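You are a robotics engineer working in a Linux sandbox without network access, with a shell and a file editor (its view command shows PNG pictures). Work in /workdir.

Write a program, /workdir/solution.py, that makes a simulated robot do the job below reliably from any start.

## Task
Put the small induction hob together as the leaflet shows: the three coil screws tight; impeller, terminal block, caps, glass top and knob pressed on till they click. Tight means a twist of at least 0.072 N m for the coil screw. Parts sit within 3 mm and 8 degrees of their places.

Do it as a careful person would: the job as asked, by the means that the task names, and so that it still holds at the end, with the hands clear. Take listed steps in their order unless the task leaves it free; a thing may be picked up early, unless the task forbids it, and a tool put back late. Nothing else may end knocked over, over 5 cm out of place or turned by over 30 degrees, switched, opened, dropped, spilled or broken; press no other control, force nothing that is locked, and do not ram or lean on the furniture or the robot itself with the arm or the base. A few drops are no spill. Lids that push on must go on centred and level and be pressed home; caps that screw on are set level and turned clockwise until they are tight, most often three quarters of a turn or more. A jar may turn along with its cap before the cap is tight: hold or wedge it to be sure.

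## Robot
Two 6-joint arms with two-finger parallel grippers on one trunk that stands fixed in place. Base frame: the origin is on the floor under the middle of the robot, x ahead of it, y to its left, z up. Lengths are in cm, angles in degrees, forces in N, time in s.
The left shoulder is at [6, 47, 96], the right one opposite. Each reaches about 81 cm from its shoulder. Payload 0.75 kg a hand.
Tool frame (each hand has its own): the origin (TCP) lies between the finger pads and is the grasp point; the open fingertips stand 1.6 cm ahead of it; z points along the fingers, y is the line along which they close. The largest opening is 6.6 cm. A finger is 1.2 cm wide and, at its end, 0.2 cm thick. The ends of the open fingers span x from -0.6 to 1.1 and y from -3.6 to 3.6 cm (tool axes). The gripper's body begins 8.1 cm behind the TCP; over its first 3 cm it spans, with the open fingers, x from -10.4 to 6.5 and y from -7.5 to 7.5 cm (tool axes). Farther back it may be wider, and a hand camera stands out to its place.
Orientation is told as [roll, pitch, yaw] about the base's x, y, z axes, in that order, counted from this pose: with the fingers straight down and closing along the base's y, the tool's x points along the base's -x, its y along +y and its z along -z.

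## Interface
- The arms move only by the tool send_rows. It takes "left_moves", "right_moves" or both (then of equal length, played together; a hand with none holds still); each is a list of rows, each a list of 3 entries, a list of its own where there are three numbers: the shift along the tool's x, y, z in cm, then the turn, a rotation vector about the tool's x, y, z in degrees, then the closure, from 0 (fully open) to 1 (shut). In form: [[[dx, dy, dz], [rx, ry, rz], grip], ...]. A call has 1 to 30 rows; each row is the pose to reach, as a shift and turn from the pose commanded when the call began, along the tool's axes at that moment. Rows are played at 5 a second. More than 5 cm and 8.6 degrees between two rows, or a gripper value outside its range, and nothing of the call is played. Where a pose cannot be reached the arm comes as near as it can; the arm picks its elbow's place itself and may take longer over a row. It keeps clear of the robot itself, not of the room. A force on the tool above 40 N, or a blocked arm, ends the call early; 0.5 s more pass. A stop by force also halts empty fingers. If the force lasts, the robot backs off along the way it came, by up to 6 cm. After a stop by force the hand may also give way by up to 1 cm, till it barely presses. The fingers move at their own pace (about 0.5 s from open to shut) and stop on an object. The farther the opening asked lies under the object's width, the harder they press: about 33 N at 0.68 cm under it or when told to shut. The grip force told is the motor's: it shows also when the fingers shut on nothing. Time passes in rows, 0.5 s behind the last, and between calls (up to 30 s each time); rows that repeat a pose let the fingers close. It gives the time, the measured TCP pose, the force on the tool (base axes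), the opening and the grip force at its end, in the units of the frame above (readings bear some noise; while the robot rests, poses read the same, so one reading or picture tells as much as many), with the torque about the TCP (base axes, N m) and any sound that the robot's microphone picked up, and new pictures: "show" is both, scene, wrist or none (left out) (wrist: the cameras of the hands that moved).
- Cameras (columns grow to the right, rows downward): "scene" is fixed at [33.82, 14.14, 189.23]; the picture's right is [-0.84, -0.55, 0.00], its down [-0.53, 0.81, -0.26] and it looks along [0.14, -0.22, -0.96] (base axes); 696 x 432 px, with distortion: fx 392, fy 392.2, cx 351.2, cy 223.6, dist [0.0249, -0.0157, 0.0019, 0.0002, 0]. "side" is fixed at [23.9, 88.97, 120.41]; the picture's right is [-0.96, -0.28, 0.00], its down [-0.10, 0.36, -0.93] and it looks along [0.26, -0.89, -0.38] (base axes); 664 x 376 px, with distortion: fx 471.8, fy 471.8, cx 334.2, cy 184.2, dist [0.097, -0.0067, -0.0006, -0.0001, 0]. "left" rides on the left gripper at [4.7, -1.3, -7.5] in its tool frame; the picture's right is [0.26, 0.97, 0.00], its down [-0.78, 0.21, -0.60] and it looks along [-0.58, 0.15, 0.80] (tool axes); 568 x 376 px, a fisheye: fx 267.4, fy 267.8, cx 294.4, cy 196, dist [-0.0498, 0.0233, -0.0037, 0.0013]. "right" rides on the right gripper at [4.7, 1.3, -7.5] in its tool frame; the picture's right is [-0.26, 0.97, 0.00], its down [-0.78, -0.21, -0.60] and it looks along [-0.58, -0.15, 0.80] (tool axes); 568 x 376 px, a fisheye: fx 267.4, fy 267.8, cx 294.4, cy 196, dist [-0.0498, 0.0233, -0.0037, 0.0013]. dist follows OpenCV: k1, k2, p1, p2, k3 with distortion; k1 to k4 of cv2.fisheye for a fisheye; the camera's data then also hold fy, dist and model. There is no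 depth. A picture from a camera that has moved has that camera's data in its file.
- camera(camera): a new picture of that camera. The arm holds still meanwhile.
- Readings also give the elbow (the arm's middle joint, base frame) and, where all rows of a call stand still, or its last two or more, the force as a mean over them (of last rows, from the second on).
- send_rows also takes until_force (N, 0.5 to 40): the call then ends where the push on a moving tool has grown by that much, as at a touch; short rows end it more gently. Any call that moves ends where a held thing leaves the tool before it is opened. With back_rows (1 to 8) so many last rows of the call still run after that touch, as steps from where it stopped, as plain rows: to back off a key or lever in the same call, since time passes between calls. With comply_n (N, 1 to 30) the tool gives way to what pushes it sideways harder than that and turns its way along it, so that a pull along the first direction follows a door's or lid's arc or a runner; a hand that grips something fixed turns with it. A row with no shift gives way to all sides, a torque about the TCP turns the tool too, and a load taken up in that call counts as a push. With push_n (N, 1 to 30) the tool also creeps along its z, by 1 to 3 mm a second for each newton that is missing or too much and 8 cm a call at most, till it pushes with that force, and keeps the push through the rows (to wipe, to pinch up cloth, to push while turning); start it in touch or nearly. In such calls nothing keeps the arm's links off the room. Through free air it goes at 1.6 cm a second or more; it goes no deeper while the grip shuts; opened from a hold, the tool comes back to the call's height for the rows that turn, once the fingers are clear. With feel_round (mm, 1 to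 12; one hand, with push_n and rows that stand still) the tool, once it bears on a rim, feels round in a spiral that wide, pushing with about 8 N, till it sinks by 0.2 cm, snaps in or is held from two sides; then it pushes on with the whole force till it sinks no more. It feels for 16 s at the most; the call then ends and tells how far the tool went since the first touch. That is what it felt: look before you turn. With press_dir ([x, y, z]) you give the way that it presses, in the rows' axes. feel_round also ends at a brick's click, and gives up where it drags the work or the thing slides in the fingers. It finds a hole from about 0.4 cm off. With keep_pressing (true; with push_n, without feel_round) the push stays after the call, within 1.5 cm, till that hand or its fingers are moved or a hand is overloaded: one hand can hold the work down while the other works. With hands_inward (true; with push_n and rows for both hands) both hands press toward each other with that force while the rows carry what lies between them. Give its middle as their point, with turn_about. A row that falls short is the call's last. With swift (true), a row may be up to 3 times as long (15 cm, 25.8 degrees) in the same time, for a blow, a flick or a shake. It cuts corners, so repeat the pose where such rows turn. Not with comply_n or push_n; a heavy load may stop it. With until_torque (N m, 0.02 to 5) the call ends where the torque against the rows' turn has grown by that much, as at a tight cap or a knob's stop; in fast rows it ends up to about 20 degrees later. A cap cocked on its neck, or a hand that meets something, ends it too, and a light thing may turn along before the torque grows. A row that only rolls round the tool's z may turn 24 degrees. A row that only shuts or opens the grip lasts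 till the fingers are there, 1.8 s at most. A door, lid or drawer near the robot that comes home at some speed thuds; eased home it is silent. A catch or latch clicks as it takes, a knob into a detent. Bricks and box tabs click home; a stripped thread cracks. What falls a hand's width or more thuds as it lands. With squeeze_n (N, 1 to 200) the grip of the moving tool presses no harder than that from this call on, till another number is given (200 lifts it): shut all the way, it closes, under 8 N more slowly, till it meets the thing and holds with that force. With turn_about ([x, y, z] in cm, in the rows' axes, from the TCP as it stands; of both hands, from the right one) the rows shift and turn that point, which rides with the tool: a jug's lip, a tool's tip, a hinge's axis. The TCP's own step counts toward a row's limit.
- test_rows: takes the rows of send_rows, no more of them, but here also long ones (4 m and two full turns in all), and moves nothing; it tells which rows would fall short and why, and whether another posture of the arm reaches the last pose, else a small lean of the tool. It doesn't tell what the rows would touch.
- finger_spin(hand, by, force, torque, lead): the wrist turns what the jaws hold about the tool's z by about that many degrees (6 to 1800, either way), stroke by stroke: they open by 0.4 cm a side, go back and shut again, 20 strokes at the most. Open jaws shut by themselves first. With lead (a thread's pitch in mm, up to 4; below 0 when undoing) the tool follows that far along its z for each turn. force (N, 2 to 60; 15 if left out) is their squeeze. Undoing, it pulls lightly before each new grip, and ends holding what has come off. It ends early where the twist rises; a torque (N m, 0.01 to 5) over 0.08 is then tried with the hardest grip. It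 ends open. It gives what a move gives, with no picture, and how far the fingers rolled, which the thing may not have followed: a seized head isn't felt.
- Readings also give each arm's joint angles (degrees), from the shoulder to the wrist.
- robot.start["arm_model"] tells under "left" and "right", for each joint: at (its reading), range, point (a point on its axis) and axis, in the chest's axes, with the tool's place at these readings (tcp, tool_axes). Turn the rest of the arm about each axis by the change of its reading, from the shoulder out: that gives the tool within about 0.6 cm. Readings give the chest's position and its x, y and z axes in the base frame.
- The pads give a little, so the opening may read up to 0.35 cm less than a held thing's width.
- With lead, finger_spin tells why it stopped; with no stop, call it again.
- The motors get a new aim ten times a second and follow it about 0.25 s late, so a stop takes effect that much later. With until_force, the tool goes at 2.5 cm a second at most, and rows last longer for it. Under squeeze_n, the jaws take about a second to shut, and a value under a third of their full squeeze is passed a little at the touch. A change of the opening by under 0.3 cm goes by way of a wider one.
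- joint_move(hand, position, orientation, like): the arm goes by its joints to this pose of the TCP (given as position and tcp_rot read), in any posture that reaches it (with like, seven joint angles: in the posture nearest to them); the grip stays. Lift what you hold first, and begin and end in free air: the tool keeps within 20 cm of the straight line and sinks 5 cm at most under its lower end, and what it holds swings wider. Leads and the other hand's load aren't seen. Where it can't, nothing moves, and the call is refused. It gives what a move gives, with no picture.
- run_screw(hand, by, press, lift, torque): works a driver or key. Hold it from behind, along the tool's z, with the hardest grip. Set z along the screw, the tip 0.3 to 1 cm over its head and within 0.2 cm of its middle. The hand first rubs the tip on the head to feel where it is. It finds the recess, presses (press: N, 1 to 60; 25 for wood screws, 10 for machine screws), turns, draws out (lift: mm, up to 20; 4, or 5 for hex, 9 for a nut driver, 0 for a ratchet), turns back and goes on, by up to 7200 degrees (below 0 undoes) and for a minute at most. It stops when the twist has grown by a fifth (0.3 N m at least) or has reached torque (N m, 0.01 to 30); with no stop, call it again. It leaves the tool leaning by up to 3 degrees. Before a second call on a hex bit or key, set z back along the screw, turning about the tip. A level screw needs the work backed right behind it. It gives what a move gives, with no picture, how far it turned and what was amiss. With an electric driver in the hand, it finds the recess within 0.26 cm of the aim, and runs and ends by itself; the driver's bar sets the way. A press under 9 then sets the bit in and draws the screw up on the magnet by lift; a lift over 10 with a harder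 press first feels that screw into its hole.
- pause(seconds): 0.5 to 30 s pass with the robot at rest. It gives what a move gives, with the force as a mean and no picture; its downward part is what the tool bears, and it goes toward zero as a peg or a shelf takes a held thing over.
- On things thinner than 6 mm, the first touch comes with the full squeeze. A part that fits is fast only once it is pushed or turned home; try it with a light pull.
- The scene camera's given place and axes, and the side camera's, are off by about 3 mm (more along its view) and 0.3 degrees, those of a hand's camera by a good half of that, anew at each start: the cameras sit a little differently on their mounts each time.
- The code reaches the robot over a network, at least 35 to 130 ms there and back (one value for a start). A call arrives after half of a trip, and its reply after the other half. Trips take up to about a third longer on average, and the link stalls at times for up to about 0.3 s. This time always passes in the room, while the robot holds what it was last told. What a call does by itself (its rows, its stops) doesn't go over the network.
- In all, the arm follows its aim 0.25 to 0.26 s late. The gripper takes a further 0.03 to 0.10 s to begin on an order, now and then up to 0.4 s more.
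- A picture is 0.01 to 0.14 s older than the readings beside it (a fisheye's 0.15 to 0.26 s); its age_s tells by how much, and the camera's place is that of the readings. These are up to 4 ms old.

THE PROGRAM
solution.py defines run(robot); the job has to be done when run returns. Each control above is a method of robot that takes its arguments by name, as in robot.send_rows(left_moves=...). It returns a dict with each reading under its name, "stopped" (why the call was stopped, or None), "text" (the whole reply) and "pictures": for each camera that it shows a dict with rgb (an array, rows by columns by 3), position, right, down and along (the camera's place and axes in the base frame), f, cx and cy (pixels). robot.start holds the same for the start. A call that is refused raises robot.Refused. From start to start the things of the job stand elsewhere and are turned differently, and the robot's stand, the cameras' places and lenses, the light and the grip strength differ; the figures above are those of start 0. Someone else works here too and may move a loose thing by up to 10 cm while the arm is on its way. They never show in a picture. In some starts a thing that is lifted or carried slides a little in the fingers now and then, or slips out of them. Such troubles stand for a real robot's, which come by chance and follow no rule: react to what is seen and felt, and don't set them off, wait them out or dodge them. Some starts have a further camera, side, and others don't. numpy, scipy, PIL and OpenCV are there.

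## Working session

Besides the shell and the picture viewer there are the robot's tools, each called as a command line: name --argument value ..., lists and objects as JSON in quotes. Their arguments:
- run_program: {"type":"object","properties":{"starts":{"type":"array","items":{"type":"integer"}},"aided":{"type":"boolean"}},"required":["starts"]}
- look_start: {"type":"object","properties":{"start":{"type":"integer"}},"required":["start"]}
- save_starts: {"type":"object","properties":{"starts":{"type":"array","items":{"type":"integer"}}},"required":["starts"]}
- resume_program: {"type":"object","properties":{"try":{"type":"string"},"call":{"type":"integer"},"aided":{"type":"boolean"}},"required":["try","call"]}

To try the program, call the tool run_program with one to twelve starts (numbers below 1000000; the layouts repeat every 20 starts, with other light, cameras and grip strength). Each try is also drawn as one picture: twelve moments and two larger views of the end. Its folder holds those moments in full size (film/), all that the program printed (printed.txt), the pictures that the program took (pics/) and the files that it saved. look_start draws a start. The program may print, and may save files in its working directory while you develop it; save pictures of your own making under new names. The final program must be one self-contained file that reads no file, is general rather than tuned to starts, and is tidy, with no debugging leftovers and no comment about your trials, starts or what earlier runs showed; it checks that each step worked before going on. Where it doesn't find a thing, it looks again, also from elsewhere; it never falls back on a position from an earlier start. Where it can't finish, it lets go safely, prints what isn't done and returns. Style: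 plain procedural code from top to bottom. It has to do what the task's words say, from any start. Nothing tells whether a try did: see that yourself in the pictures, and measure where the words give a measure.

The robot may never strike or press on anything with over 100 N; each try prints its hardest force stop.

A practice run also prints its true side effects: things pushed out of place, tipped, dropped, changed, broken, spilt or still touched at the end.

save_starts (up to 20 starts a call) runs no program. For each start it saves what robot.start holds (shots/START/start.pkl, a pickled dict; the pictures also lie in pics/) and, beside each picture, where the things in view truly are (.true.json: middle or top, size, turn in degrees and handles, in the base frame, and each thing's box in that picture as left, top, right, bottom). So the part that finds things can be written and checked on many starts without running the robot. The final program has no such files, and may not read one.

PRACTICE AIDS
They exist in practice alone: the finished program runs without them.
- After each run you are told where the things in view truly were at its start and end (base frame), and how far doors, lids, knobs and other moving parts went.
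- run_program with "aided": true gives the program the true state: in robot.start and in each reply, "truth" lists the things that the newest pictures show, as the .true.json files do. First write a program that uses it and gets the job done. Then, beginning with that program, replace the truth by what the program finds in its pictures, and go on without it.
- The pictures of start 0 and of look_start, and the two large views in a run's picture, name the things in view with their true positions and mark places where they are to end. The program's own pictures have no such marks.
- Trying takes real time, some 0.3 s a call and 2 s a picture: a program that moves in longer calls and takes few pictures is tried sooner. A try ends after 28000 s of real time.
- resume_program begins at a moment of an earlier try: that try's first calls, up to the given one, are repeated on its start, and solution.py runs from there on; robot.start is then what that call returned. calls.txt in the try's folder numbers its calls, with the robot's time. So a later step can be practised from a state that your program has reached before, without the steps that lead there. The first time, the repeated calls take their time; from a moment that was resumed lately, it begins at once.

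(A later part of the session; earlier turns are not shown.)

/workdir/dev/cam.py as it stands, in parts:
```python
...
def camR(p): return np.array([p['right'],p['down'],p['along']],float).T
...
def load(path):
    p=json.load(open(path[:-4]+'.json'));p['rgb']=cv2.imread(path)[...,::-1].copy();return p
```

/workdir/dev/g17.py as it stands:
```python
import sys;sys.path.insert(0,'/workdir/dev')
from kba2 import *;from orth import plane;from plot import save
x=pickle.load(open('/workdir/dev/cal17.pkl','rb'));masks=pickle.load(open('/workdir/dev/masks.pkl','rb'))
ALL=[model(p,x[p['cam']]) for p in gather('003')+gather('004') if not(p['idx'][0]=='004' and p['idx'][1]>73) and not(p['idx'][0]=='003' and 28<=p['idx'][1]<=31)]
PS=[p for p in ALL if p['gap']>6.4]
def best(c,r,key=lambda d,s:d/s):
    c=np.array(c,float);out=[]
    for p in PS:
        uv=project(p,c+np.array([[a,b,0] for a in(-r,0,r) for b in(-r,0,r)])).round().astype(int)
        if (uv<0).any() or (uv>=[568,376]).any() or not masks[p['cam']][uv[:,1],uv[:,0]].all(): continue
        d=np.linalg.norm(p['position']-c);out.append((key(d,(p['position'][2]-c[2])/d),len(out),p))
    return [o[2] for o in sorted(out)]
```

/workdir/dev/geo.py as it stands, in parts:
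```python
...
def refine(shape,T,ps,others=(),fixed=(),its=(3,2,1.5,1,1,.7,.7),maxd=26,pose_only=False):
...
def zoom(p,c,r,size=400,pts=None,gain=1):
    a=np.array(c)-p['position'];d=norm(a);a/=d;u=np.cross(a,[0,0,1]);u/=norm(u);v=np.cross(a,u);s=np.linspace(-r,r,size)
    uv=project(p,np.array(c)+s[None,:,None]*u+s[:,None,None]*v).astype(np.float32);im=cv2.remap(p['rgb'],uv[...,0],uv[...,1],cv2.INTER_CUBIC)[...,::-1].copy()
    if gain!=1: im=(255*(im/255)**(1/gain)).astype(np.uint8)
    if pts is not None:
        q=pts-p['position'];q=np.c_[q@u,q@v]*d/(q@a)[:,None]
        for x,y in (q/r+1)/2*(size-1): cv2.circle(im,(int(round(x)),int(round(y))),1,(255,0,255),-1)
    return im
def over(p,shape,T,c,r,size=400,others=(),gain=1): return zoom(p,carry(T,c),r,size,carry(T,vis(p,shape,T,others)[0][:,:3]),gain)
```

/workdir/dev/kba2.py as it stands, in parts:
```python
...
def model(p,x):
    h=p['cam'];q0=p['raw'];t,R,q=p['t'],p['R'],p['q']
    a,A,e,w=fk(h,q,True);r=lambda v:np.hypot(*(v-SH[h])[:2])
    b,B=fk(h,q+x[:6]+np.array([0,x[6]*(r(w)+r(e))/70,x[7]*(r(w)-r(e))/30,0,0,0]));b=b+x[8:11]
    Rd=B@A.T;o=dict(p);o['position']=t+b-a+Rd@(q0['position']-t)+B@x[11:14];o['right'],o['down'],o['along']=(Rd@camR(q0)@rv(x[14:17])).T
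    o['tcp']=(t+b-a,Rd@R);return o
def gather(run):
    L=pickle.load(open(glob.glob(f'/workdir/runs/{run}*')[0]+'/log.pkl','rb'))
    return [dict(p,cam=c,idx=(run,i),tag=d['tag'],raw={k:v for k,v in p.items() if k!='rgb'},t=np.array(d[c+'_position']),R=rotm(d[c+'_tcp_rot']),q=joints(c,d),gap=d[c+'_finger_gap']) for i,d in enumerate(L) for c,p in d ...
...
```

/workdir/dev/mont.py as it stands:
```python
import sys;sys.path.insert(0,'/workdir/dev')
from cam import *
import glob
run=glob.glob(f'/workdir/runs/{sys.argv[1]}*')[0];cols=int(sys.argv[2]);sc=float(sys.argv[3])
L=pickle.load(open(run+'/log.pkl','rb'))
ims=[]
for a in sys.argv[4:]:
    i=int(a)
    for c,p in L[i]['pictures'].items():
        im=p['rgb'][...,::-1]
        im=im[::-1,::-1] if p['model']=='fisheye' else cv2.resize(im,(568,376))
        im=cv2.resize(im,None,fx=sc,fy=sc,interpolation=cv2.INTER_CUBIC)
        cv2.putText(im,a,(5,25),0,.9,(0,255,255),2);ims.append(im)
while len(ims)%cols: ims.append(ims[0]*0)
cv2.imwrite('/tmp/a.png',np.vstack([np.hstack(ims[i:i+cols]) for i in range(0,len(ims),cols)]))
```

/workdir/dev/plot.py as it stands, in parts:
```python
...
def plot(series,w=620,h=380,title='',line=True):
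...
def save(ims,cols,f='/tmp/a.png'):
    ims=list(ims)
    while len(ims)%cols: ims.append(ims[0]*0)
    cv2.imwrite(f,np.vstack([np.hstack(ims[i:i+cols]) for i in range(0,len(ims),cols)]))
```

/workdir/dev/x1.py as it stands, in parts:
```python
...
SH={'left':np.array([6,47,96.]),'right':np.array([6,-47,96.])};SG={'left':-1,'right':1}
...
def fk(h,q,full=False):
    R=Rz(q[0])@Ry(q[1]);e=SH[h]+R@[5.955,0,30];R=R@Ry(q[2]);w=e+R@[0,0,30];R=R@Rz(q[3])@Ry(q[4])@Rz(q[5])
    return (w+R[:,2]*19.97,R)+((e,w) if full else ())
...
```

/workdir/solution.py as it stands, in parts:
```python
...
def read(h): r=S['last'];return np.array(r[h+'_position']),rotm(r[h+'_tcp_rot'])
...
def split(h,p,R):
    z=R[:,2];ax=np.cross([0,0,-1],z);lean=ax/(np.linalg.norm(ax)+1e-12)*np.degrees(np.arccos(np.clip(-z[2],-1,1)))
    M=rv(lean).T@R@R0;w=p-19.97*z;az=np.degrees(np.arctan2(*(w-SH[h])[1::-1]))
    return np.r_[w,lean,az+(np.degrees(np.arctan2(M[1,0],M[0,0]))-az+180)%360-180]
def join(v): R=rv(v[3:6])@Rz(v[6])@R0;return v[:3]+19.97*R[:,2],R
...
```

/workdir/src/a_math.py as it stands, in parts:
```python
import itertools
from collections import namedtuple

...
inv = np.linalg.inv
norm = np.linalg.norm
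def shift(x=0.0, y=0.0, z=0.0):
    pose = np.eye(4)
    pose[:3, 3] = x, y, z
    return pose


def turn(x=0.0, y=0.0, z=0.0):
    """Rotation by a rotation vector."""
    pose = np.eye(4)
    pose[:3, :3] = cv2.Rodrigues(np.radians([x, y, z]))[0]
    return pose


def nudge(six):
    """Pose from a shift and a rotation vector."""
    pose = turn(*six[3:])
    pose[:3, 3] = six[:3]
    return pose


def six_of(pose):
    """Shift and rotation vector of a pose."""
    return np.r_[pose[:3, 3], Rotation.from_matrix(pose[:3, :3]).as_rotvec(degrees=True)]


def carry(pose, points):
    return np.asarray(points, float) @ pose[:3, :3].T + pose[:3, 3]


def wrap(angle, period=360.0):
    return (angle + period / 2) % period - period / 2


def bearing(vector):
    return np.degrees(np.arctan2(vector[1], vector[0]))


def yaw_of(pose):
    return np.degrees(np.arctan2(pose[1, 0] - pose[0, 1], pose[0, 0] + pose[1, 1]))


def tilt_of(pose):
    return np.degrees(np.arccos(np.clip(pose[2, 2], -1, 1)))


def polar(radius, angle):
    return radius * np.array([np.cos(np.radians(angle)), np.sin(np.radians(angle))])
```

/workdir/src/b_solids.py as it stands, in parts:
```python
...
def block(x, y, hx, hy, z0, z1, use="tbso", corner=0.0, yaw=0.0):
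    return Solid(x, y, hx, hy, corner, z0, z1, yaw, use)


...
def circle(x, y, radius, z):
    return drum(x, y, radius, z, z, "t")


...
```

View /tmp/a.png

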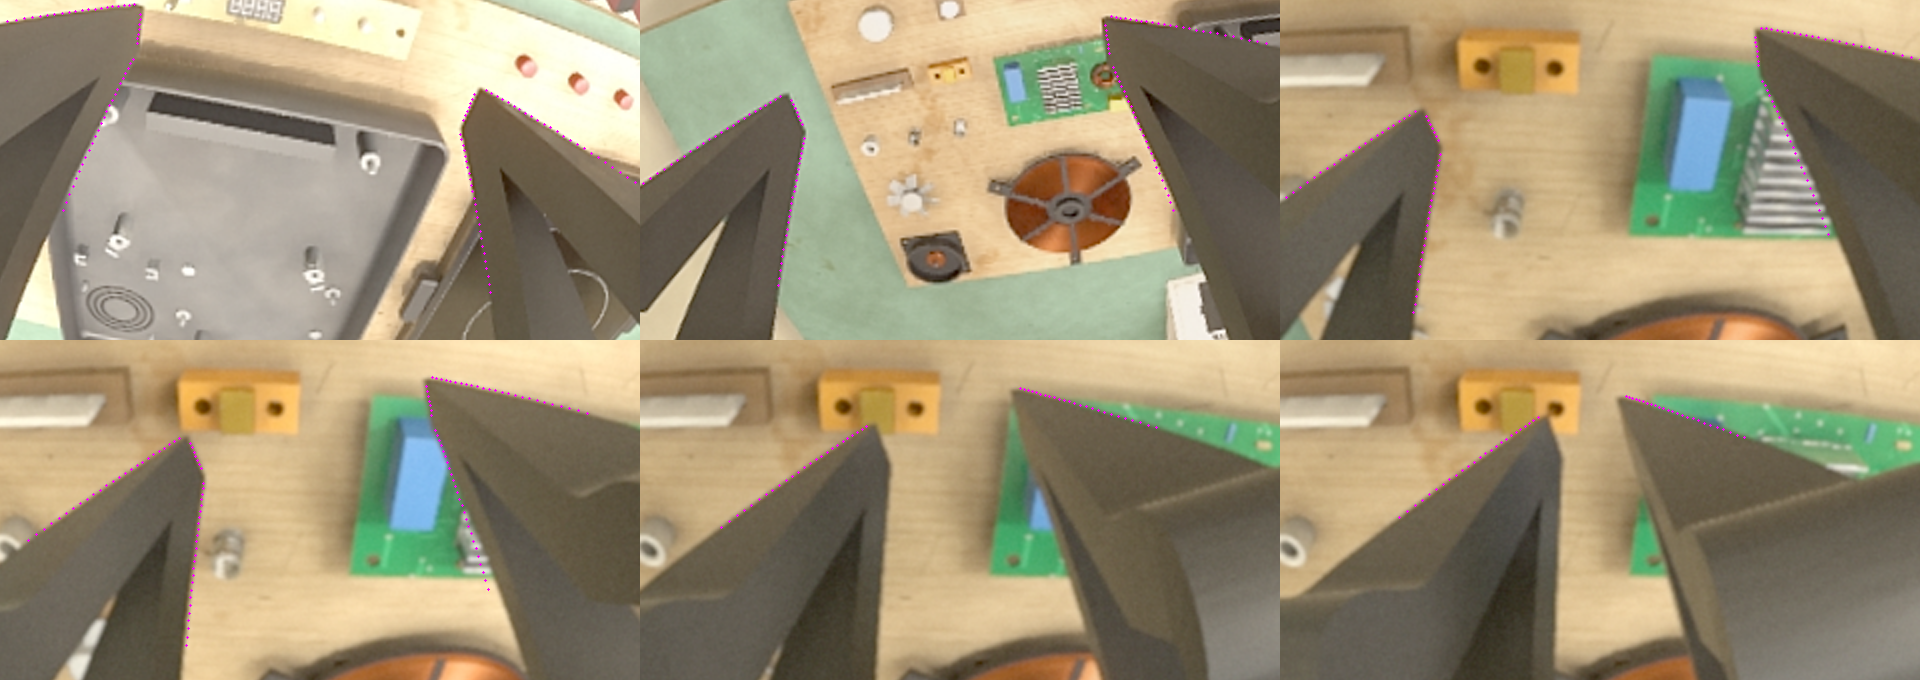

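```bash
cd /workdir && python - <<'E'
import sys;sys.path.insert(0,'dev')
from kba2 import *;from plot import *
A=gather('003')+gather('004');ims=[]
for h in SH:
    ps=[p for p in A if p['cam']==h]
    X=np.array([(np.array(p['position'])-p['t'])@p['R'] for p in ps]);Rr=np.array([Rot.from_matrix((ps[0]['R'].T@camR(ps[0])).T@p['R'].T@camR(p)).as_rotvec(degrees=True) for p in ps])
    F=np.array([fk(h,p['q'])[0]-p['t'] for p in ps])
    print(X.mean(0),X.std(0),Rr.std(0),ps[3]['position'],ps[3]['right'],F.mean(0),F.std(0))
    ims+=[plot(list((X-X.mean(0)).T)),plot(list(F.T))]
save(ims,2)
E
```

```text
[ 4.75226126 -1.25959015 -7.4831512 ] [0.03109267 0.02291917 0.01491634] [0.02846801 0.03363635 0.03420635] [ 43.21  14.04 102.53] [ 0.4199  0.9074 -0.0138] [-0.01064744  0.00157098 -0.00153987] [0.02474893 0.02119355 0.02874343]
[ 4.74609795  1.26350061 -7.64130085] [0.04348752 0.0349135  0.01342858] [0.03497888 0.03298095 0.03206007] [ 49.83 -34.97 102.72] [ 0.0122  0.9999 -0.004 ] [-0.00501337 -0.00422551  0.00620141] [0.02491803 0.0269897  0.02932934]
```

```bash
cd /workdir && sed -i 's/^from collections import namedtuple$/from collections import namedtuple\nfrom types import SimpleNamespace/' src/a_math.py && cat > src/c_arm.py <<'E'
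# ----------------------------------------------------------------------------
# Arms: kinematics, errors of the readings, and moves through the joints' friction
# ----------------------------------------------------------------------------

UPPER_ARM = (5.955, 0.0, 30.0)
FOREARM = 30.0
HAND = 19.97
REACH = 59.2
DOWN = np.diag([-1.0, 1.0, -1.0, 1.0])
FINGERTIP = np.array([0.32, 0.0, 1.7])

# Lead of the command over the reading, for a joint that turns back and one that turns on,
# and its growth as the arm stretches out.
LEAD = np.array([[-0.2, -1.45, -0.85, -0.2, -0.2, -0.3], [0.2, -0.1, 0.1, 0.2, 0.15, 0.3]])
LEAD_GROWTH = np.array([[0, -0.95, -0.35, 0, 0, 0], [0, -0.2, 0.15, 0, 0, 0]])

arms = {}
link = SimpleNamespace(robot=None, time=0.0, heard=[])


class Setback(Exception):
    """A step did not come off."""


def forward(arm, q):
    elbow = shift(*arm.shoulder) @ turn(z=q[0]) @ turn(y=q[1]) @ shift(*UPPER_ARM) @ turn(y=q[2])
    return elbow @ shift(z=FOREARM) @ turn(z=q[3]) @ turn(y=q[4]) @ turn(z=q[5]) @ shift(z=HAND)


def wrist_of(arm, pose):
    """The wrist's place, counted from the shoulder."""
    return pose[:3, 3] - HAND * pose[:3, 2] - arm.shoulder


def joints_for(arm, pose):
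    wrist, upper = wrist_of(arm, pose), norm(UPPER_ARM)
    crank = bearing(UPPER_ARM[::-2])
    cosine = (wrist @ wrist - upper ** 2 - FOREARM ** 2) / (2 * upper * FOREARM)
    bend = np.degrees(np.arccos(np.clip(cosine, -1, 1)))
    waist = bearing(wrist)
    pitch = bearing((wrist[2], norm(wrist[:2]))) - bearing(polar(FOREARM, bend) + (upper, 0))
    hand = (turn(z=waist) @ turn(y=pitch + bend)).T @ pose
    return np.array([waist, pitch - crank, bend + crank, bearing(hand[:, 2]), tilt_of(hand),
                     bearing((-hand[2, 0], hand[2, 1]))])


def joint_errors(q, errors):
    """True less read joint angles: fixed offsets, and the give of shoulder and elbow."""
    upper, fore = np.sin(np.radians([q[1] + 11, q[1] + q[2]]))
    return errors[:6] + (0, errors[6] * (2 * upper + fore) / 2.3, errors[7] * fore, 0, 0, 0)


def true_pose(arm, q, errors):
    return shift(*errors[8:11]) @ forward(arm, q + joint_errors(q, errors))


def reading_for(arm, pose):
    """The joint readings at which the tool truly has this pose."""
    q = joints_for(arm, shift(*-arm.errors[8:11]) @ pose)
    return q - joint_errors(q, arm.errors)


def can_reach(arm, pose):
    return 20 < norm(wrist_of(arm, pose)) < REACH and (abs(reading_for(arm, pose)[3:] - (0, 65, 0)) < (80, 55, 170)).all()


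def pose_read(reply, hand):
    pose = shift(*reply[hand + "_position"])
    pose[:3, :3] = Rotation.from_euler("xyz", reply[hand + "_tcp_rot"], degrees=True).as_matrix()
    return pose @ DOWN


def take_readings(reply):
    link.time = reply["time"]
    for hand, arm in arms.items():
        arm.q = joints_for(arm, pose_read(reply, hand))
        arm.pose = true_pose(arm, arm.q, arm.errors)
        arm.gap = reply[hand + "_finger_gap"]
        arm.grip_force = reply[hand + "_gripper_force"]
        arm.force = np.array(reply.get(hand + "_mean force", reply[hand + "_ft_force"]))


def connect(robot):
    link.robot = robot
    for hand in ("left", "right"):
        shoulder = np.round(robot.start["chest position"], 1) + robot.start["arm_model"][hand]["point"][1]
        arms[hand] = SimpleNamespace(name=hand, shoulder=shoulder, errors=np.zeros(17), grip=0.0, held=None,
                                     command=None, lead_fix=np.zeros((2, 6)))
    take_readings(robot.start)


def lead_to(arm, q):
    """The joint command that brings the arm to these readings against its friction."""
    arm.edge = np.clip(arm.edge + (q - arm.aim) / 0.06, 0, 1)
    arm.aim = q
    stretch = (norm(wrist_of(arm, forward(arm, q))[:2]) - 35) / 20
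    back, on = LEAD + stretch * LEAD_GROWTH + arm.lead_fix
    return q + back + (on - back) * arm.edge


def regain(arm):
    """Make the commanded pose known again, as it is not at first and after a stop."""
    if arm.command is None:
        arm.aim, arm.edge = arm.q, np.full(6, 0.5)
        command = forward(arm, lead_to(arm, arm.q))
        angles = Rotation.from_matrix((command @ DOWN)[:3, :3]).as_euler("xyz", degrees=True)
        take_readings(link.robot.joint_move(hand=arm.name, position=command[:3, 3].tolist(), orientation=angles.tolist()))
        arm.command = command


def aimed(arm):
    """The true pose that the arm was last sent to."""
    regain(arm)
    return true_pose(arm, arm.aim, arm.errors)


def follow(paths, **options):
    """Play lists of true poses, one row each, with one hand or both."""
    for first in range(0, max(map(len, paths.values())), 20):
        moves = {}
        for hand, path in paths.items():
            arm = arms[hand]
            regain(arm)
            poses = [forward(arm, lead_to(arm, reading_for(arm, pose))) for pose in path[first:first + 20]]
            steps = [six_of(inv(arm.command) @ pose).round(2) for pose in poses]
            moves[hand + "_moves"] = [[step[:3].tolist(), step[3:].tolist(), arm.grip] for step in steps]
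            arm.command = arm.command @ nudge(steps[-1])
        reply = link.robot.send_rows(**moves, **options)
        take_readings(reply)
        if reply["stopped"] or "out of reach" in reply["text"]:
            for hand in paths:
                arms[hand].command = None
            raise Setback(reply["stopped"] or "out of reach")


def way_to(arm, pose, step=3.0, rows=1):
    """Poses along which the wrist goes straight and its roll stays clear of the stops."""
    ends = []
    for end in (aimed(arm), pose):
        wrist = wrist_of(arm, end)
        lean = polar(tilt_of(end @ DOWN), bearing(end[:, 2]) - 90)
        yaw = yaw_of(turn(*-lean) @ end @ DOWN)
        ends.append(np.r_[wrist, lean, bearing(wrist) + wrap(yaw - bearing(wrist))])
    change = ends[1] - ends[0]
    count = int(np.ceil(max(rows, norm((pose - aimed(arm))[:3, 3]) / step, norm(change[3:]) / 7)))
    return [shift(*(arm.shoulder + v[:3])) @ turn(*v[3:5]) @ turn(z=v[5]) @ DOWN @ shift(z=HAND)
            for v in np.linspace(*ends, count + 1)[1:]]


def go(arm, pose, step=3.0, rows=1, **options):
    follow({arm.name: way_to(arm, pose, step, rows)}, **options)


def miss(arm, pose):
    """How far the fingertips are from where this pose has them."""
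    return carry(arm.pose, FINGERTIP) - carry(pose, FINGERTIP)


def learn_lead(arm):
    """After a move through free air: correct the lead by what the joints fell short."""
    short = np.clip(arm.aim - arm.q, -0.8, 0.8)
    arm.lead_fix = np.clip(0.97 * arm.lead_fix + short * (0.2 + 0.4 * np.array([1 - arm.edge, arm.edge])), -1.5, 1.5)
    arm.aim = arm.q


def settle(arm, pose, tolerance=0.06, step=1.5):
    """Go to a pose in free air and correct till the readings agree."""
    go(arm, pose, step)
    for attempt in range(10):
        if norm(miss(arm, pose) * (1, 1, 0.6)) < tolerance * (1 + attempt / 8):
            break
        learn_lead(arm)
        go(arm, pose)


def set_gap(arm, gap, force=200):
    arm.grip = float(np.clip(1 - gap / 6.58, 0, 1))
    go(arm, aimed(arm), rows=2, squeeze_n=force)


def hand_at(tip, yaw, lean=0.0):
    """Tool pose with the fingertips at a point, its camera facing along yaw, leaning that way."""
    return shift(*tip) @ turn(z=yaw) @ turn(y=-lean) @ DOWN @ shift(*-FINGERTIP)


E
cat > dev/x2.py <<'E'
import pickle,time
np.set_printoptions(suppress=True,linewidth=200,precision=2)
LOG=[];TAG=['']
class Spy:
    def __init__(s,r): s.r=r;s.start=r.start;s.Refused=r.Refused;s.last=r.start;s.note('start',{},r.start)
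    def note(s,n,kw,r):
        if 'time' in r: s.last=r
        d={k:v for k,v in {**s.last,**r}.items() if k!='pictures'};d['pictures']={c:dict(p) for c,p in (r.get('pictures') or {}).items()};d['tag']=TAG[0];d['call']=n;d['kw']={k:v for k,v in kw.items() if 'moves' not in k}
        d['aim']={h:a.aim.copy() for h,a in arms.items() if hasattr(a,'aim')};LOG.append(d)
        x=' | '.join(l for l in r['text'].split('\n') if not any(l.startswith(k) for k in ('time','left_','right_','chest','left joints allow','right joints allow')))
        if x and n not in('camera','start'): print('  [%d] %s'%(len(LOG)-1,x[:300]))
        return r
    def __getattr__(s,n): return lambda **kw:s.note(n,kw,getattr(s.r,n)(**kw))
def snap(c,tag='x'): TAG[0]=tag;link.robot.camera(camera=c);print('pic',len(LOG)-1,c,tag)
def say(a,t=''): print(len(LOG)-1,t,'t',link.time,'tip',carry(a.pose,FINGERTIP),'miss',miss(a,aimed(a)),'F',a.force,'gap',a.gap,a.grip_force)
def lean_for(a,tip,yaw=None):
    yaw=bearing(np.array(tip)-a.shoulder) if yaw is None else yaw
    for l in range(0,70):
        if can_reach(a,hand_at(tip,yaw,l)): return hand_at(tip,yaw,l)
def run(robot):
    connect(Spy(robot))
    arms['left'].errors=np.array([-0.32,0.14,0.1,2.34,0.83,-5.21,0.13,-0.04,-0.03,0.02,0.04,-0.05,0.19,-0.35,-0.18,0.07,-0.02]);arms['right'].errors=np.array([-0.33,0.09,-0.02,1.6,-0.06,1.49,0.,-0.03,0.03,-0.02,0.01,0.2,0.04,0.13,-0.07,-0.14,-0.03])
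    for a in arms.values(): a.errors[8:10]+=(.1,-.23)
    try: explore(arms['left'],arms['right'])
    finally: pickle.dump(LOG,open('log.pkl','wb'))
E
cat > dev/e7.py <<'E'
def explore(L,R):
    go(L,lean_for(L,(42,20,92)))
    go(R,hand_at((27,-14,92),10,15));go(R,hand_at((29,-14,73.5),10,25));snap('right','low');go(R,hand_at((29,-14,75),10,25));snap('right','low');go(R,hand_at((27,-14,88),10,0))
    set_gap(R,0,10);go(R,hand_at((58,-35.5,84),15));settle(R,hand_at((58,-35.5,75.7),15));say(R)
    for z in (75.5,75.3,75.1,74.9,74.6,74.2,73.2,72.2,71.2): go(R,hand_at((58,-35.5,z),15),rows=2);say(R,z)
    go(R,hand_at((58,-35.5,74.8),15),rows=4);say(R);snap('right','touch')
    go(R,hand_at((58,-35.5,85),15));set_gap(R,6.6)
    go(L,lean_for(L,(42,10,88),-70))
    for n,tip,yaw,g in(('module',(49.27,-24.7,76.7),0,5.2),('coil',(64.3,-25.5,76.9),20,4.2),('strip',(39.8,-2.1,76.7),90,3)):
        P=shift(z=-4)@lean_for(R,np.add(tip,(0,0,4)),yaw);go(R,shift(z=7)@P);set_gap(R,g);k=len(LOG);settle(R,shift(z=2)@P);settle(R,P);say(R,(n,len(LOG)-k));set_gap(R,0,25);say(R)
        go(R,shift(z=5)@P,1);say(R,'up');snap('right',n);snap('side',n);snap('scene',n)
        if n=='strip':
            go(R,shift(-7,0,5)@P,2);snap('right',n);go(R,shift(z=5)@P,2)
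        settle(R,shift(z=.5)@P);go(R,shift(z=-.1)@P);set_gap(R,g);go(R,shift(z=7)@P,1.5)
    go(R,hand_at((42,-25,88),30))
    P=hand_at((59,40.5,76),-90);go(L,shift(z=10)@P);settle(L,shift(z=3)@P);snap('left','handle');settle(L,P);set_gap(L,0);say(L,'handle')
    for z in (.5,1,2,3,4,3,2,1,0): go(L,shift(z=z)@P,rows=3);go(L,aimed(L),rows=3);say(L,z);z==4 and (snap('left','lift'),snap('side'))
    for y in (1,2,4,2,0): go(L,shift(y=y)@P,rows=3);go(L,aimed(L),rows=3);say(L,y)
    set_gap(L,6.6);go(L,shift(z=10)@P)
    P=lean_for(R,(57,-13.3,78.3),0);go(R,shift(z=7)@P);set_gap(R,2.5);settle(R,shift(z=2.5)@P);settle(R,P);set_gap(R,0);say(R,'base')
    for z in (.5,1,2,3,4,3,2,1,0): go(R,shift(z=z)@P,rows=3);go(R,aimed(R),rows=3);say(R,z);z==4 and (snap('right','lift'),snap('side'))
    set_gap(R,3);go(R,shift(z=6)@P)
E
sed -i 's/P=lean_for(R,(57,-13.3,78.3),0)/P=shift(z=-7)@lean_for(R,(57,-13.3,85.3),0)/' dev/e7.py
cat src/a_math.py src/c_arm.py dev/x2.py dev/e7.py > solution.py; ls shots/17/pics
```

```text
000_left.json
000_left.png
000_left.true.json
000_right.json
000_right.png
000_right.true.json
000_scene.json
000_scene.png
000_scene.true.json
000_side.json
000_side.png
000_side.true.json
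```

run_program --starts '[17]' --aided true

```text
start 17: the program crashed; ended at 31 s after 25 calls; force stops 1, the hardest at 40 N; side effects: hob board is still touched; picture: runs/008_start17/film.png
truly, at the start (base frame, cm): cooling fan frame middle [69.8, -41.5, 76.0], turned -90.0 degrees; green power module middle [49.8, -23.5, 77.1], turned -90.0 degrees; key and display strip middle [39.8, -1.5, 78.1], turned -90.0 degrees; touch key spring middle [52.8, -34.5, 76.0], turned -90.0 degrees; touch key spring middle [52.8, -39.0, 76.0], turned -90.0 degrees; air baffle middle [46.8, -41.5, 76.3], turned -90.0 degrees; induction coil middle [65.4, -25.5, 76.8], turned -90.0 degrees; sensor holder middle [52.8, -43.5, 75.9], turned -90.0 degrees; heat sensor middle [40.8, -32.5, 76.0], turned -90.0 degrees; fan impeller middle [60.3, -41.5, 75.9], turned -90.0 degrees; red retaining cap middle [39.8, 15.0, 75.8], turned -90.0 degrees; red retaining cap middle [39.8, 19.4, 75.8], turned -90.0 degrees; red retaining cap middle [39.8, 23.8, 75.8], turned -90.0 degrees; red retaining cap middle [39.8, 28.2, 75.8], turned -90.0 degrees; mains terminal block middle [46.8, -34.0, 76.0], turned -90.0 degrees; coil screw middle [40.8, -17.5, 75.8], turned -90.0 degrees
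truly, at the end (base frame, cm): cooling fan frame middle [69.8, -41.5, 76.0], turned -90.0 degrees; green power module middle [49.8, -23.5, 77.1], turned -90.0 degrees; key and display strip middle [39.8, -1.5, 78.1], turned -90.0 degrees; touch key spring middle [52.8, -34.5, 76.0], turned -90.0 degrees; touch key spring middle [52.8, -39.0, 76.0], turned -90.0 degrees; air baffle middle [46.8, -41.5, 76.3], turned -90.0 degrees; induction coil middle [65.4, -25.5, 76.8], turned -90.0 degrees; sensor holder middle [52.8, -43.5, 75.9], turned -90.0 degrees; heat sensor middle [40.8, -32.5, 76.0], turned -90.0 degrees; fan impeller middle [60.3, -41.5, 75.9], turned -90.0 degrees; red retaining cap middle [39.8, 15.0, 75.8], turned -90.0 degrees; red retaining cap middle [39.8, 19.4, 75.8], turned -90.0 degrees; red retaining cap middle [39.8, 23.8, 75.8], turned -90.0 degrees; red retaining cap middle [39.8, 28.2, 75.8], turned -90.0 degrees; mains terminal block middle [46.8, -34.0, 76.0], turned -90.0 degrees; coil screw middle [40.8, -17.5, 75.8], turned -90.0 degrees
pic 6 right low
pic 8 right low
18  t 24.1 tip [ 58.02 -35.52  75.84] miss [ 0.02 -0.02  0.14] F [ 8.8  2.2 -3.6] gap 0.0 13.4
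19 75.5 t 25.1 tip [ 57.87 -35.47  75.5 ] miss [-0.13  0.03 -0.  ] F [1.9 0.6 1.7] gap 0.0 12.7
20 75.3 t 26.0 tip [ 57.71 -35.52  75.09] miss [-0.29 -0.02 -0.21] F [-2.  -0.4  2.1] gap 0.0 12.7
21 75.1 t 27.0 tip [ 57.82 -35.46  75.03] miss [-0.18  0.04 -0.07] F [1.8 0.2 3.6] gap 0.0 13.2
22 74.9 t 27.9 tip [ 57.83 -35.47  75.02] miss [-0.17  0.03  0.12] F [-0.1 -0.8  8.1] gap 0.0 13.5
23 74.6 t 28.9 tip [ 57.85 -35.47  75.01] miss [-0.15  0.03  0.41] F [-3.1 -0.7 11.3] gap 0.0 13.7
24 74.2 t 29.8 tip [ 57.86 -35.47  75.  ] miss [-0.14  0.03  0.8 ] F [-6.  -1.6 14.9] gap 0.0 13.3
  [25] stops so far: 1, the hardest at 40 N | stopped in row 2 (right hand): the force on the tool passed its limit at 40 N (the readings are from after the stop); the commanded pose is now the measured one
Traceback (most recent call last):
  File "solution.py", line 274, in run
    try: explore(arms['left'],arms['right'])
         ~~~~~~~^^^^^^^^^^^^^^^^^^^^^^^^^^^^
  File "solution.py", line 280, in explore
    for z in (75.5,75.3,75.1,74.9,74.6,74.2,73.2,72.2,71.2): go(R,hand_at((58,-35.5,z),15),rows=2);say(R,z)
                                                             ~~^^^^^^^^^^^^^^^^^^^^^^^^^^^^^^^^^^^
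  File "solution.py", line 216, in go
    follow({arm.name: way_to(arm, pose, step, rows)}, **options)
    ~~~~~~^^^^^^^^^^^^^^^^^^^^^^^^^^^^^^^^^^^^^^^^^^^^^^^^^^^^^^
  File "solution.py", line 198, in follow
    raise Setback(reply["stopped"] or "out of reach")
<run_path>.Setback: stopped in row 2 (right hand): the force on the tool passed its limit at 40 N (the readings are from after the stop); the commanded pose is now the measured one
```

```bash
cd /workdir && sed -i 's/FINGERTIP = np.array(\[0.32, 0.0, 1.7\])/FINGERTIP = np.array([0.32, 0.0, 1.58])/' src/c_arm.py && python - <<'E'
s=open('dev/e7.py').read().split('\n')
del s[2:7]
s.insert(2,"    go(R,hand_at((48,-30,90),15))")
open('dev/e7.py','w').write('\n'.join(s))
E
cat src/a_math.py src/c_arm.py dev/x2.py dev/e7.py > solution.py; python dev/mont.py 008 2 1.7 6 8
```

```text
(no output)
```

View /tmp/a.png

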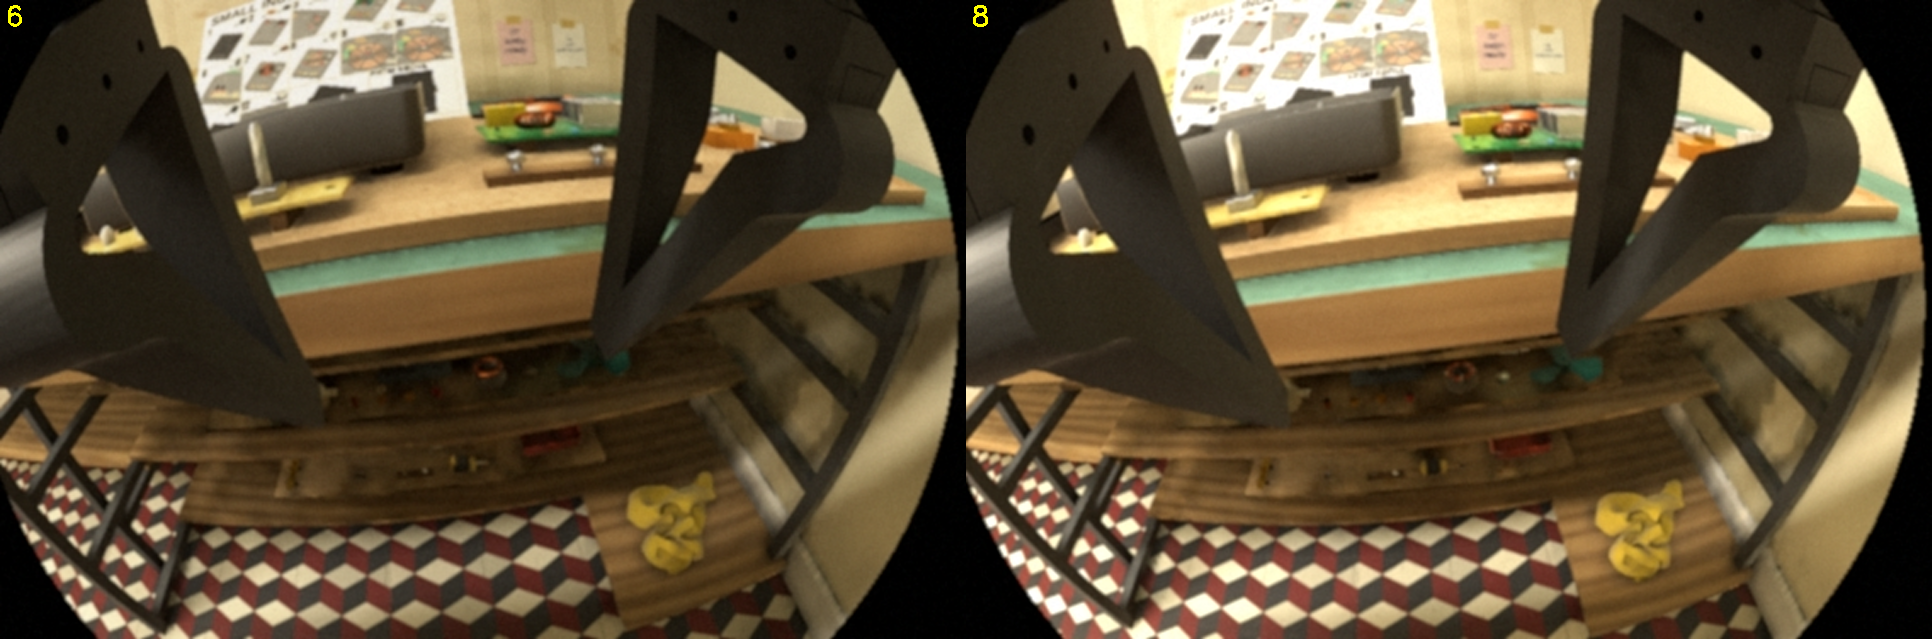

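run_program --starts '[17]' --aided true

```text
start 17: the program crashed; ended at 76 s after 78 calls; force stops 0; side effects: none; picture: runs/009_start17/film.png
truly, at the start (base frame, cm): cooling fan frame middle [69.8, -41.5, 76.0], turned -90.0 degrees; green power module middle [49.8, -23.5, 77.1], turned -90.0 degrees; key and display strip middle [39.8, -1.5, 78.1], turned -90.0 degrees; touch key spring middle [52.8, -34.5, 76.0], turned -90.0 degrees; touch key spring middle [52.8, -39.0, 76.0], turned -90.0 degrees; air baffle middle [46.8, -41.5, 76.3], turned -90.0 degrees; induction coil middle [65.4, -25.5, 76.8], turned -90.0 degrees; sensor holder middle [52.8, -43.5, 75.9], turned -90.0 degrees; heat sensor middle [40.8, -32.5, 76.0], turned -90.0 degrees; fan impeller middle [60.3, -41.5, 75.9], turned -90.0 degrees; red retaining cap middle [39.8, 15.0, 75.8], turned -90.0 degrees; red retaining cap middle [39.8, 19.4, 75.8], turned -90.0 degrees; red retaining cap middle [39.8, 23.8, 75.8], turned -90.0 degrees; red retaining cap middle [39.8, 28.2, 75.8], turned -90.0 degrees; mains terminal block middle [46.8, -34.0, 76.0], turned -90.0 degrees; coil screw middle [40.8, -17.5, 75.8], turned -90.0 degrees
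truly, at the end (base frame, cm): cooling fan frame middle [69.8, -41.5, 76.0], turned -90.0 degrees; green power module middle [64.2, -25.7, 78.3], turned -68.0 degrees; key and display strip middle [39.8, -1.5, 78.1], turned -90.0 degrees; touch key spring middle [52.8, -34.5, 76.0], turned -90.0 degrees; touch key spring middle [52.8, -39.0, 76.0], turned -90.0 degrees; air baffle middle [46.8, -41.5, 76.3], turned -90.0 degrees; induction coil middle [65.4, -25.5, 76.8], turned -90.0 degrees; sensor holder middle [52.8, -43.5, 75.9], turned -90.0 degrees; heat sensor middle [40.8, -32.5, 76.0], turned -90.0 degrees; fan impeller middle [60.3, -41.5, 75.9], turned -90.0 degrees; red retaining cap middle [39.8, 15.0, 75.8], turned -90.0 degrees; red retaining cap middle [39.8, 19.4, 75.8], turned -90.0 degrees; red retaining cap middle [39.8, 23.8, 75.8], turned -90.0 degrees; red retaining cap middle [39.8, 28.2, 75.8], turned -90.0 degrees; mains terminal block middle [46.8, -34.0, 76.0], turned -90.0 degrees; coil screw middle [40.8, -17.5, 75.8], turned -90.0 degrees
22 ('module', 15) t 21.5 tip [ 49.42 -24.72  76.88] miss [ 0.15 -0.02  0.18] F [ 0.9 -1.4 17.9] gap 5.0 0.1
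23  t 22.9 tip [ 49.08 -24.68  76.32] miss [-0.19  0.02 -0.38] F [ 0.89 -1.1  12.66] gap 3.35 22.0
24 up t 24.4 tip [ 48.87 -24.25  81.22] miss [-0.4   0.45 -0.48] F [-0.4  0.3 -5.4] gap 3.35 22.2
pic 25 right module
pic 26 side module
pic 27 scene module
58 ('coil', 22) t 57.4 tip [ 64.68 -25.49  77.57] miss [0.38 0.01 0.67] F [ 8.9  2.2 21.7] gap 4.24 0.1
59  t 58.6 tip [ 64.67 -25.49  77.59] miss [0.37 0.01 0.69] F [ 5.26  0.66 22.78] gap 3.35 22.0
60 up t 60.1 tip [ 63.14 -25.34  80.27] miss [-1.16  0.16 -1.63] F [-0.1  0.8 -5.4] gap 3.35 22.1
pic 61 right coil
pic 62 side coil
pic 63 scene coil
  [78] right hand out of reach, approached as far as the arm can: row 11 (row 11: the arm would meet the other arm; short by 2.1 cm and 4.0 degrees)
Traceback (most recent call last):
  File "solution.py", line 274, in run
    try: explore(arms['left'],arms['right'])
         ~~~~~~~^^^^^^^^^^^^^^^^^^^^^^^^^^^^
  File "solution.py", line 281, in explore
    P=shift(z=-4)@lean_for(R,np.add(tip,(0,0,4)),yaw);go(R,shift(z=7)@P);set_gap(R,g);k=len(LOG);settle(R,shift(z=2)@P);settle(R,P);say(R,(n,len(LOG)-k));set_gap(R,0,25);say(R)
                                                      ~~^^^^^^^^^^^^^^^^
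  File "solution.py", line 216, in go
    follow({arm.name: way_to(arm, pose, step, rows)}, **options)
    ~~~~~~^^^^^^^^^^^^^^^^^^^^^^^^^^^^^^^^^^^^^^^^^^^^^^^^^^^^^^
  File "solution.py", line 198, in follow
    raise Setback(reply["stopped"] or "out of reach")
<run_path>.Setback: out of reach
```

```bash
cd /workdir && python - <<'E'
import sys;sys.path.insert(0,'dev')
from geo import *
L=pickle.load(open('runs/009_start17/log.pkl','rb'))
g=lambda i:list(L[i]['pictures'].values())[0]
save([cv2.resize(g(25)['rgb'][::-1,::-1,::-1],(640,480))[:,80:560],zoom(g(63),(50,-23,76),10,480),zoom(g(62),(50,-23,76),10,480),zoom(g(26),(50,-23,76),10,480)],4)
s=open('dev/e7.py').read()
s=s.replace("('module',(49.27,-24.7,76.7),0,5.2)","('module',(49.27,-24.7,76.8),90,5.6)").replace("    go(L,lean_for(L,(42,10,88),-70))\n","").replace("if n=='strip':","if 1:").replace("shift(-7,0,5)@P,2)","shift(-8,0,7)@P,2)").replace("snap('side',n);snap('scene',n)","").replace("snap('right',n);go(R,shift(z=5)","snap('right',n);snap('side',n);snap('scene',n);go(R,shift(z=5)")
open('dev/e7.py','w').write(s)
E
cat src/a_math.py src/c_arm.py dev/x2.py dev/e7.py > solution.py
```

```text
(no output)
```

View /tmp/a.png

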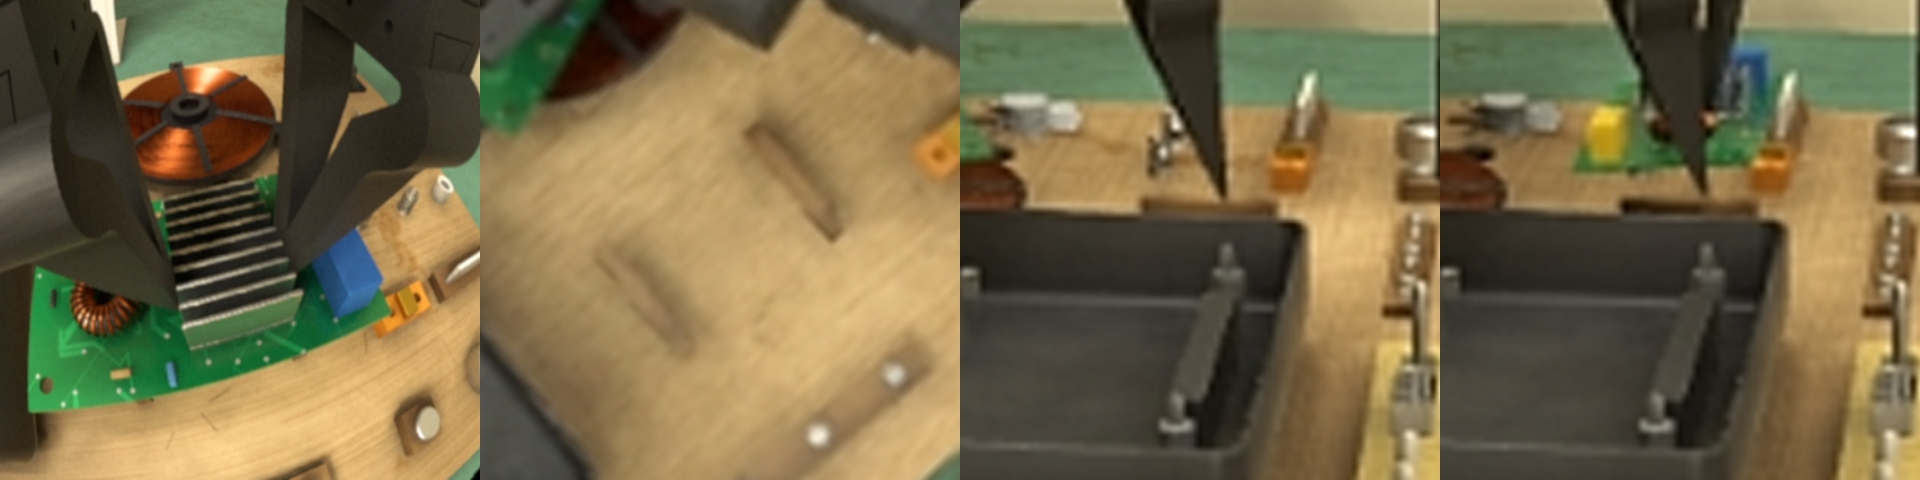

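run_program --starts '[17]' --aided true

```text
start 17: the program crashed; ended at 119 s after 128 calls; force stops 1, the hardest at 40 N; side effects: hob top is still touched; picture: runs/010_start17/film.png
truly, at the start (base frame, cm): cooling fan frame middle [69.8, -41.5, 76.0], turned -90.0 degrees; green power module middle [49.8, -23.5, 77.1], turned -90.0 degrees; key and display strip middle [39.8, -1.5, 78.1], turned -90.0 degrees; touch key spring middle [52.8, -34.5, 76.0], turned -90.0 degrees; touch key spring middle [52.8, -39.0, 76.0], turned -90.0 degrees; air baffle middle [46.8, -41.5, 76.3], turned -90.0 degrees; induction coil middle [65.4, -25.5, 76.8], turned -90.0 degrees; sensor holder middle [52.8, -43.5, 75.9], turned -90.0 degrees; heat sensor middle [40.8, -32.5, 76.0], turned -90.0 degrees; fan impeller middle [60.3, -41.5, 75.9], turned -90.0 degrees; red retaining cap middle [39.8, 15.0, 75.8], turned -90.0 degrees; red retaining cap middle [39.8, 19.4, 75.8], turned -90.0 degrees; red retaining cap middle [39.8, 23.8, 75.8], turned -90.0 degrees; red retaining cap middle [39.8, 28.2, 75.8], turned -90.0 degrees; mains terminal block middle [46.8, -34.0, 76.0], turned -90.0 degrees; coil screw middle [40.8, -17.5, 75.8], turned -90.0 degrees
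truly, at the end (base frame, cm): cooling fan frame middle [69.8, -41.5, 76.0], turned -90.0 degrees; green power module middle [49.5, -23.6, 77.1], turned -90.0 degrees; key and display strip middle [39.8, -1.5, 78.1], turned -90.0 degrees; touch key spring middle [52.8, -34.5, 76.0], turned -90.0 degrees; touch key spring middle [52.8, -39.0, 76.0], turned -90.0 degrees; air baffle middle [46.8, -41.5, 76.3], turned -90.0 degrees; induction coil middle [65.1, -25.4, 76.8], turned -85.0 degrees; sensor holder middle [52.8, -43.5, 75.9], turned -90.0 degrees; heat sensor middle [40.8, -32.5, 76.0], turned -90.0 degrees; fan impeller middle [60.3, -41.5, 75.9], turned -90.0 degrees; red retaining cap middle [39.8, 15.0, 75.8], turned -90.0 degrees; red retaining cap middle [39.8, 19.4, 75.8], turned -90.0 degrees; red retaining cap middle [39.8, 23.8, 75.8], turned -90.0 degrees; red retaining cap middle [39.8, 28.2, 75.8], turned -90.0 degrees; mains terminal block middle [46.8, -34.0, 76.0], turned -90.0 degrees; coil screw middle [40.8, -17.5, 75.8], turned -90.0 degrees
.3 tip [ 49.29 -24.69  76.79] miss [ 0.02  0.01 -0.01] F [-4.09 -2.01  2.  ] gap 4.36 22.2
21 up t 22.9 tip [ 49.19 -24.83  81.57] miss [-0.08 -0.13 -0.23] F [ 0.2  0.8 -5.2] gap 4.36 22.3
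pic 22 right module
pic 24 right module
pic 25 side module
pic 26 scene module
54 ('coil', 16) t 51.7 tip [ 64.35 -25.5   77.03] miss [ 0.05 -0.    0.13] F [3.6 0.1 0.4] gap 4.25 0.0
55  t 52.9 tip [ 64.22 -25.51  77.03] miss [-0.08 -0.01  0.13] F [2.26 0.45 0.19] gap 2.9 22.0
56 up t 54.5 tip [ 64.1  -25.41  81.32] miss [-0.2   0.09 -0.58] F [12.9  4.4 -5.2] gap 2.88 21.4
pic 57 right coil
pic 59 right coil
pic 60 side coil
pic 61 scene coil
94 ('strip', 16) t 87.4 tip [39.86 -2.05 76.66] miss [ 0.06  0.05 -0.04] F [-1.7 -1.8  1.5] gap 2.98 0.0
95  t 88.6 tip [39.77 -2.13 76.44] miss [-0.03 -0.03 -0.26] F [-1.  -2.4  3.1] gap 1.4 22.8
96 up t 90.2 tip [39.89 -2.13 81.88] miss [ 0.09 -0.03  0.18] F [ 0.9  0.2 -4. ] gap 1.4 21.9
pic 97 right strip
pic 99 right strip
pic 100 side strip
pic 101 scene strip
pic 116 left handle
  [128] stops so far: 1, the hardest at 40 N | stopped in row 1 (left hand): the force on the tool passed its limit at 40 N (the readings are from after the stop); the commanded pose is now the measured one
Traceback (most recent call last):
  File "solution.py", line 274, in run
    try: explore(arms['left'],arms['right'])
         ~~~~~~~^^^^^^^^^^^^^^^^^^^^^^^^^^^^
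  File "solution.py", line 286, in explore
    P=hand_at((59,40.5,76),-90);go(L,shift(z=10)@P);settle(L,shift(z=3)@P);snap('left','handle');settle(L,P);set_gap(L,0);say(L,'handle')
                                                                                                             ~~~~~~~^^^^^
  File "solution.py", line 243, in set_gap
    go(arm, aimed(arm), rows=2, squeeze_n=force)
    ~~^^^^^^^^^^^^^^^^^^^^^^^^^^^^^^^^^^^^^^^^^^
  File "solution.py", line 216, in go
    follow({arm.name: way_to(arm, pose, step, rows)}, **options)
    ~~~~~~^^^^^^^^^^^^^^^^^^^^^^^^^^^^^^^^^^^^^^^^^^^^^^^^^^^^^^
  File "solution.py", line 198, in follow
    raise Setback(reply["stopped"] or "out of reach")
<run_path>.Setback: stopped in row 1 (left hand): the force on the tool passed its limit at 40 N (the readings are from after the stop); the commanded pose is now the measured one
```

```bash
cd /workdir && cat > /tmp/b.py <<'E'
import sys;sys.path.insert(0,'dev')
from g17 import *;from geo import *
L=pickle.load(open('runs/010_start17/log.pkl','rb'))
g=lambda i:list(L[i]['pictures'].values())[0]
Q={p['idx'][1]:model(p,x[p['cam']]) for p in gather('010')}
for i in range(115,129): print(i,L[i]['left_position'],L[i]['left_ft_force'],L[i]['left_finger_gap'])
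PS.append(Q[116])
for p in PS: p['free']=masks[p['cam']]
H=2.55
sh=[block(0,0,14.5,12,0,H,'tbo',corner=1.2),circle(2.3,0,7.2,H),circle(2.3,0,7.45,H),block(0,12.8,2.5,.8,1,2.1,'tso'),block(0,-12.8,2.5,.8,1,2.1,'tso'),circle(-12,5.7,.9,H),circle(-12,3.05,.9,H),circle(-12,3.05,.7,H),block(-12,-.6,1,1.7,H,H,'t'),circle(-12,-4.8,.5,H)]
sh,T=refine(sh,shift(58.9,27.75,75.2),[p for p in PS if p['cam']=='left'],its=(4,4,3,3,2,2,1,1,.7),maxd=35)
b=best((47,27,77),3)
save([zoom(g(61),(62,-25,76),12,480),zoom(Q[59],(64,-25,76),10,480),zoom(Q[99],(40,-1.5,76),10,480),zoom(g(101),(40,-1.5,76),10,480),over(Q[116],sh,T,(0,12,2),6,480,gain=1.5),over(b[0],sh,T,(-10,0,2),13,480,gain=1.5),over(b[2],sh,T,(0,0,2),16,480,gain=1.5),zoom(g(100),(59,40,76),8,480,gain=1.5)],4)
E
python /tmp/b.py
```

```text
115 [59.3, 39.95, 80.94] [-5.2, 0.3, 1.9] 6.6
116 [59.3, 39.95, 80.94] [-5.2, 0.3, 1.9] 6.6
117 [59.27, 40.1, 78.41] [-2.4, 0.4, 11.8] 6.6
118 [59.3, 40.08, 78.38] [-14.6, 2.8, 15.3] 6.6
119 [59.43, 40.08, 78.35] [-17.0, 3.1, 17.0] 6.6
120 [59.46, 40.09, 78.34] [-5.1, 1.8, 23.7] 6.6
121 [59.47, 40.08, 78.36] [-5.0, 2.4, 26.0] 6.6
122 [59.47, 40.08, 78.36] [-5.3, 3.2, 27.9] 6.6
123 [59.49, 40.06, 78.38] [-20.2, 4.9, 28.0] 6.6
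124 [59.5, 40.06, 78.38] [-13.7, 4.5, 31.6] 6.6
125 [59.5, 40.05, 78.38] [-9.3, 4.7, 30.5] 6.6
126 [59.51, 40.05, 78.38] [-7.6, 4.8, 31.4] 6.6
127 [59.51, 40.05, 78.39] [-5.0, 3.5, 32.4] 6.6
128 [59.81, 40.02, 78.52] [4.0, 0.1, 0.7] 5.86
pose [58.64 28.02 75.2 ] 0.27
  0 xy 0.00 0.00 h 14.35 12.00 z 0.59 2.43 t0.63 b0.64
  1 xy 2.51 -0.02 h 7.10 7.10 z 2.35 2.35 
  2 xy 2.51 -0.03 h 7.12 7.12 z 2.35 2.35 
  3 xy 1.01 12.83 h 2.39 0.68 z 1.00 2.24 t0.53 s0.34
  4 xy 0.87 -12.78 h 2.54 0.71 z 1.00 2.24 t0.55 s0.29
  5 xy -11.74 5.50 h 0.90 0.90 z 2.50 2.50 t0.88
  6 xy -11.71 2.93 h 0.93 0.93 z 2.42 2.42 t0.46
  7 xy -11.70 2.93 h 0.92 0.92 z 2.41 2.41 t0.42
  8 xy -11.75 -0.62 h 0.93 1.68 z 2.52 2.52 t0.74
  9 xy -11.73 -4.83 h 0.41 0.41 z 2.52 2.52 t0.82
```

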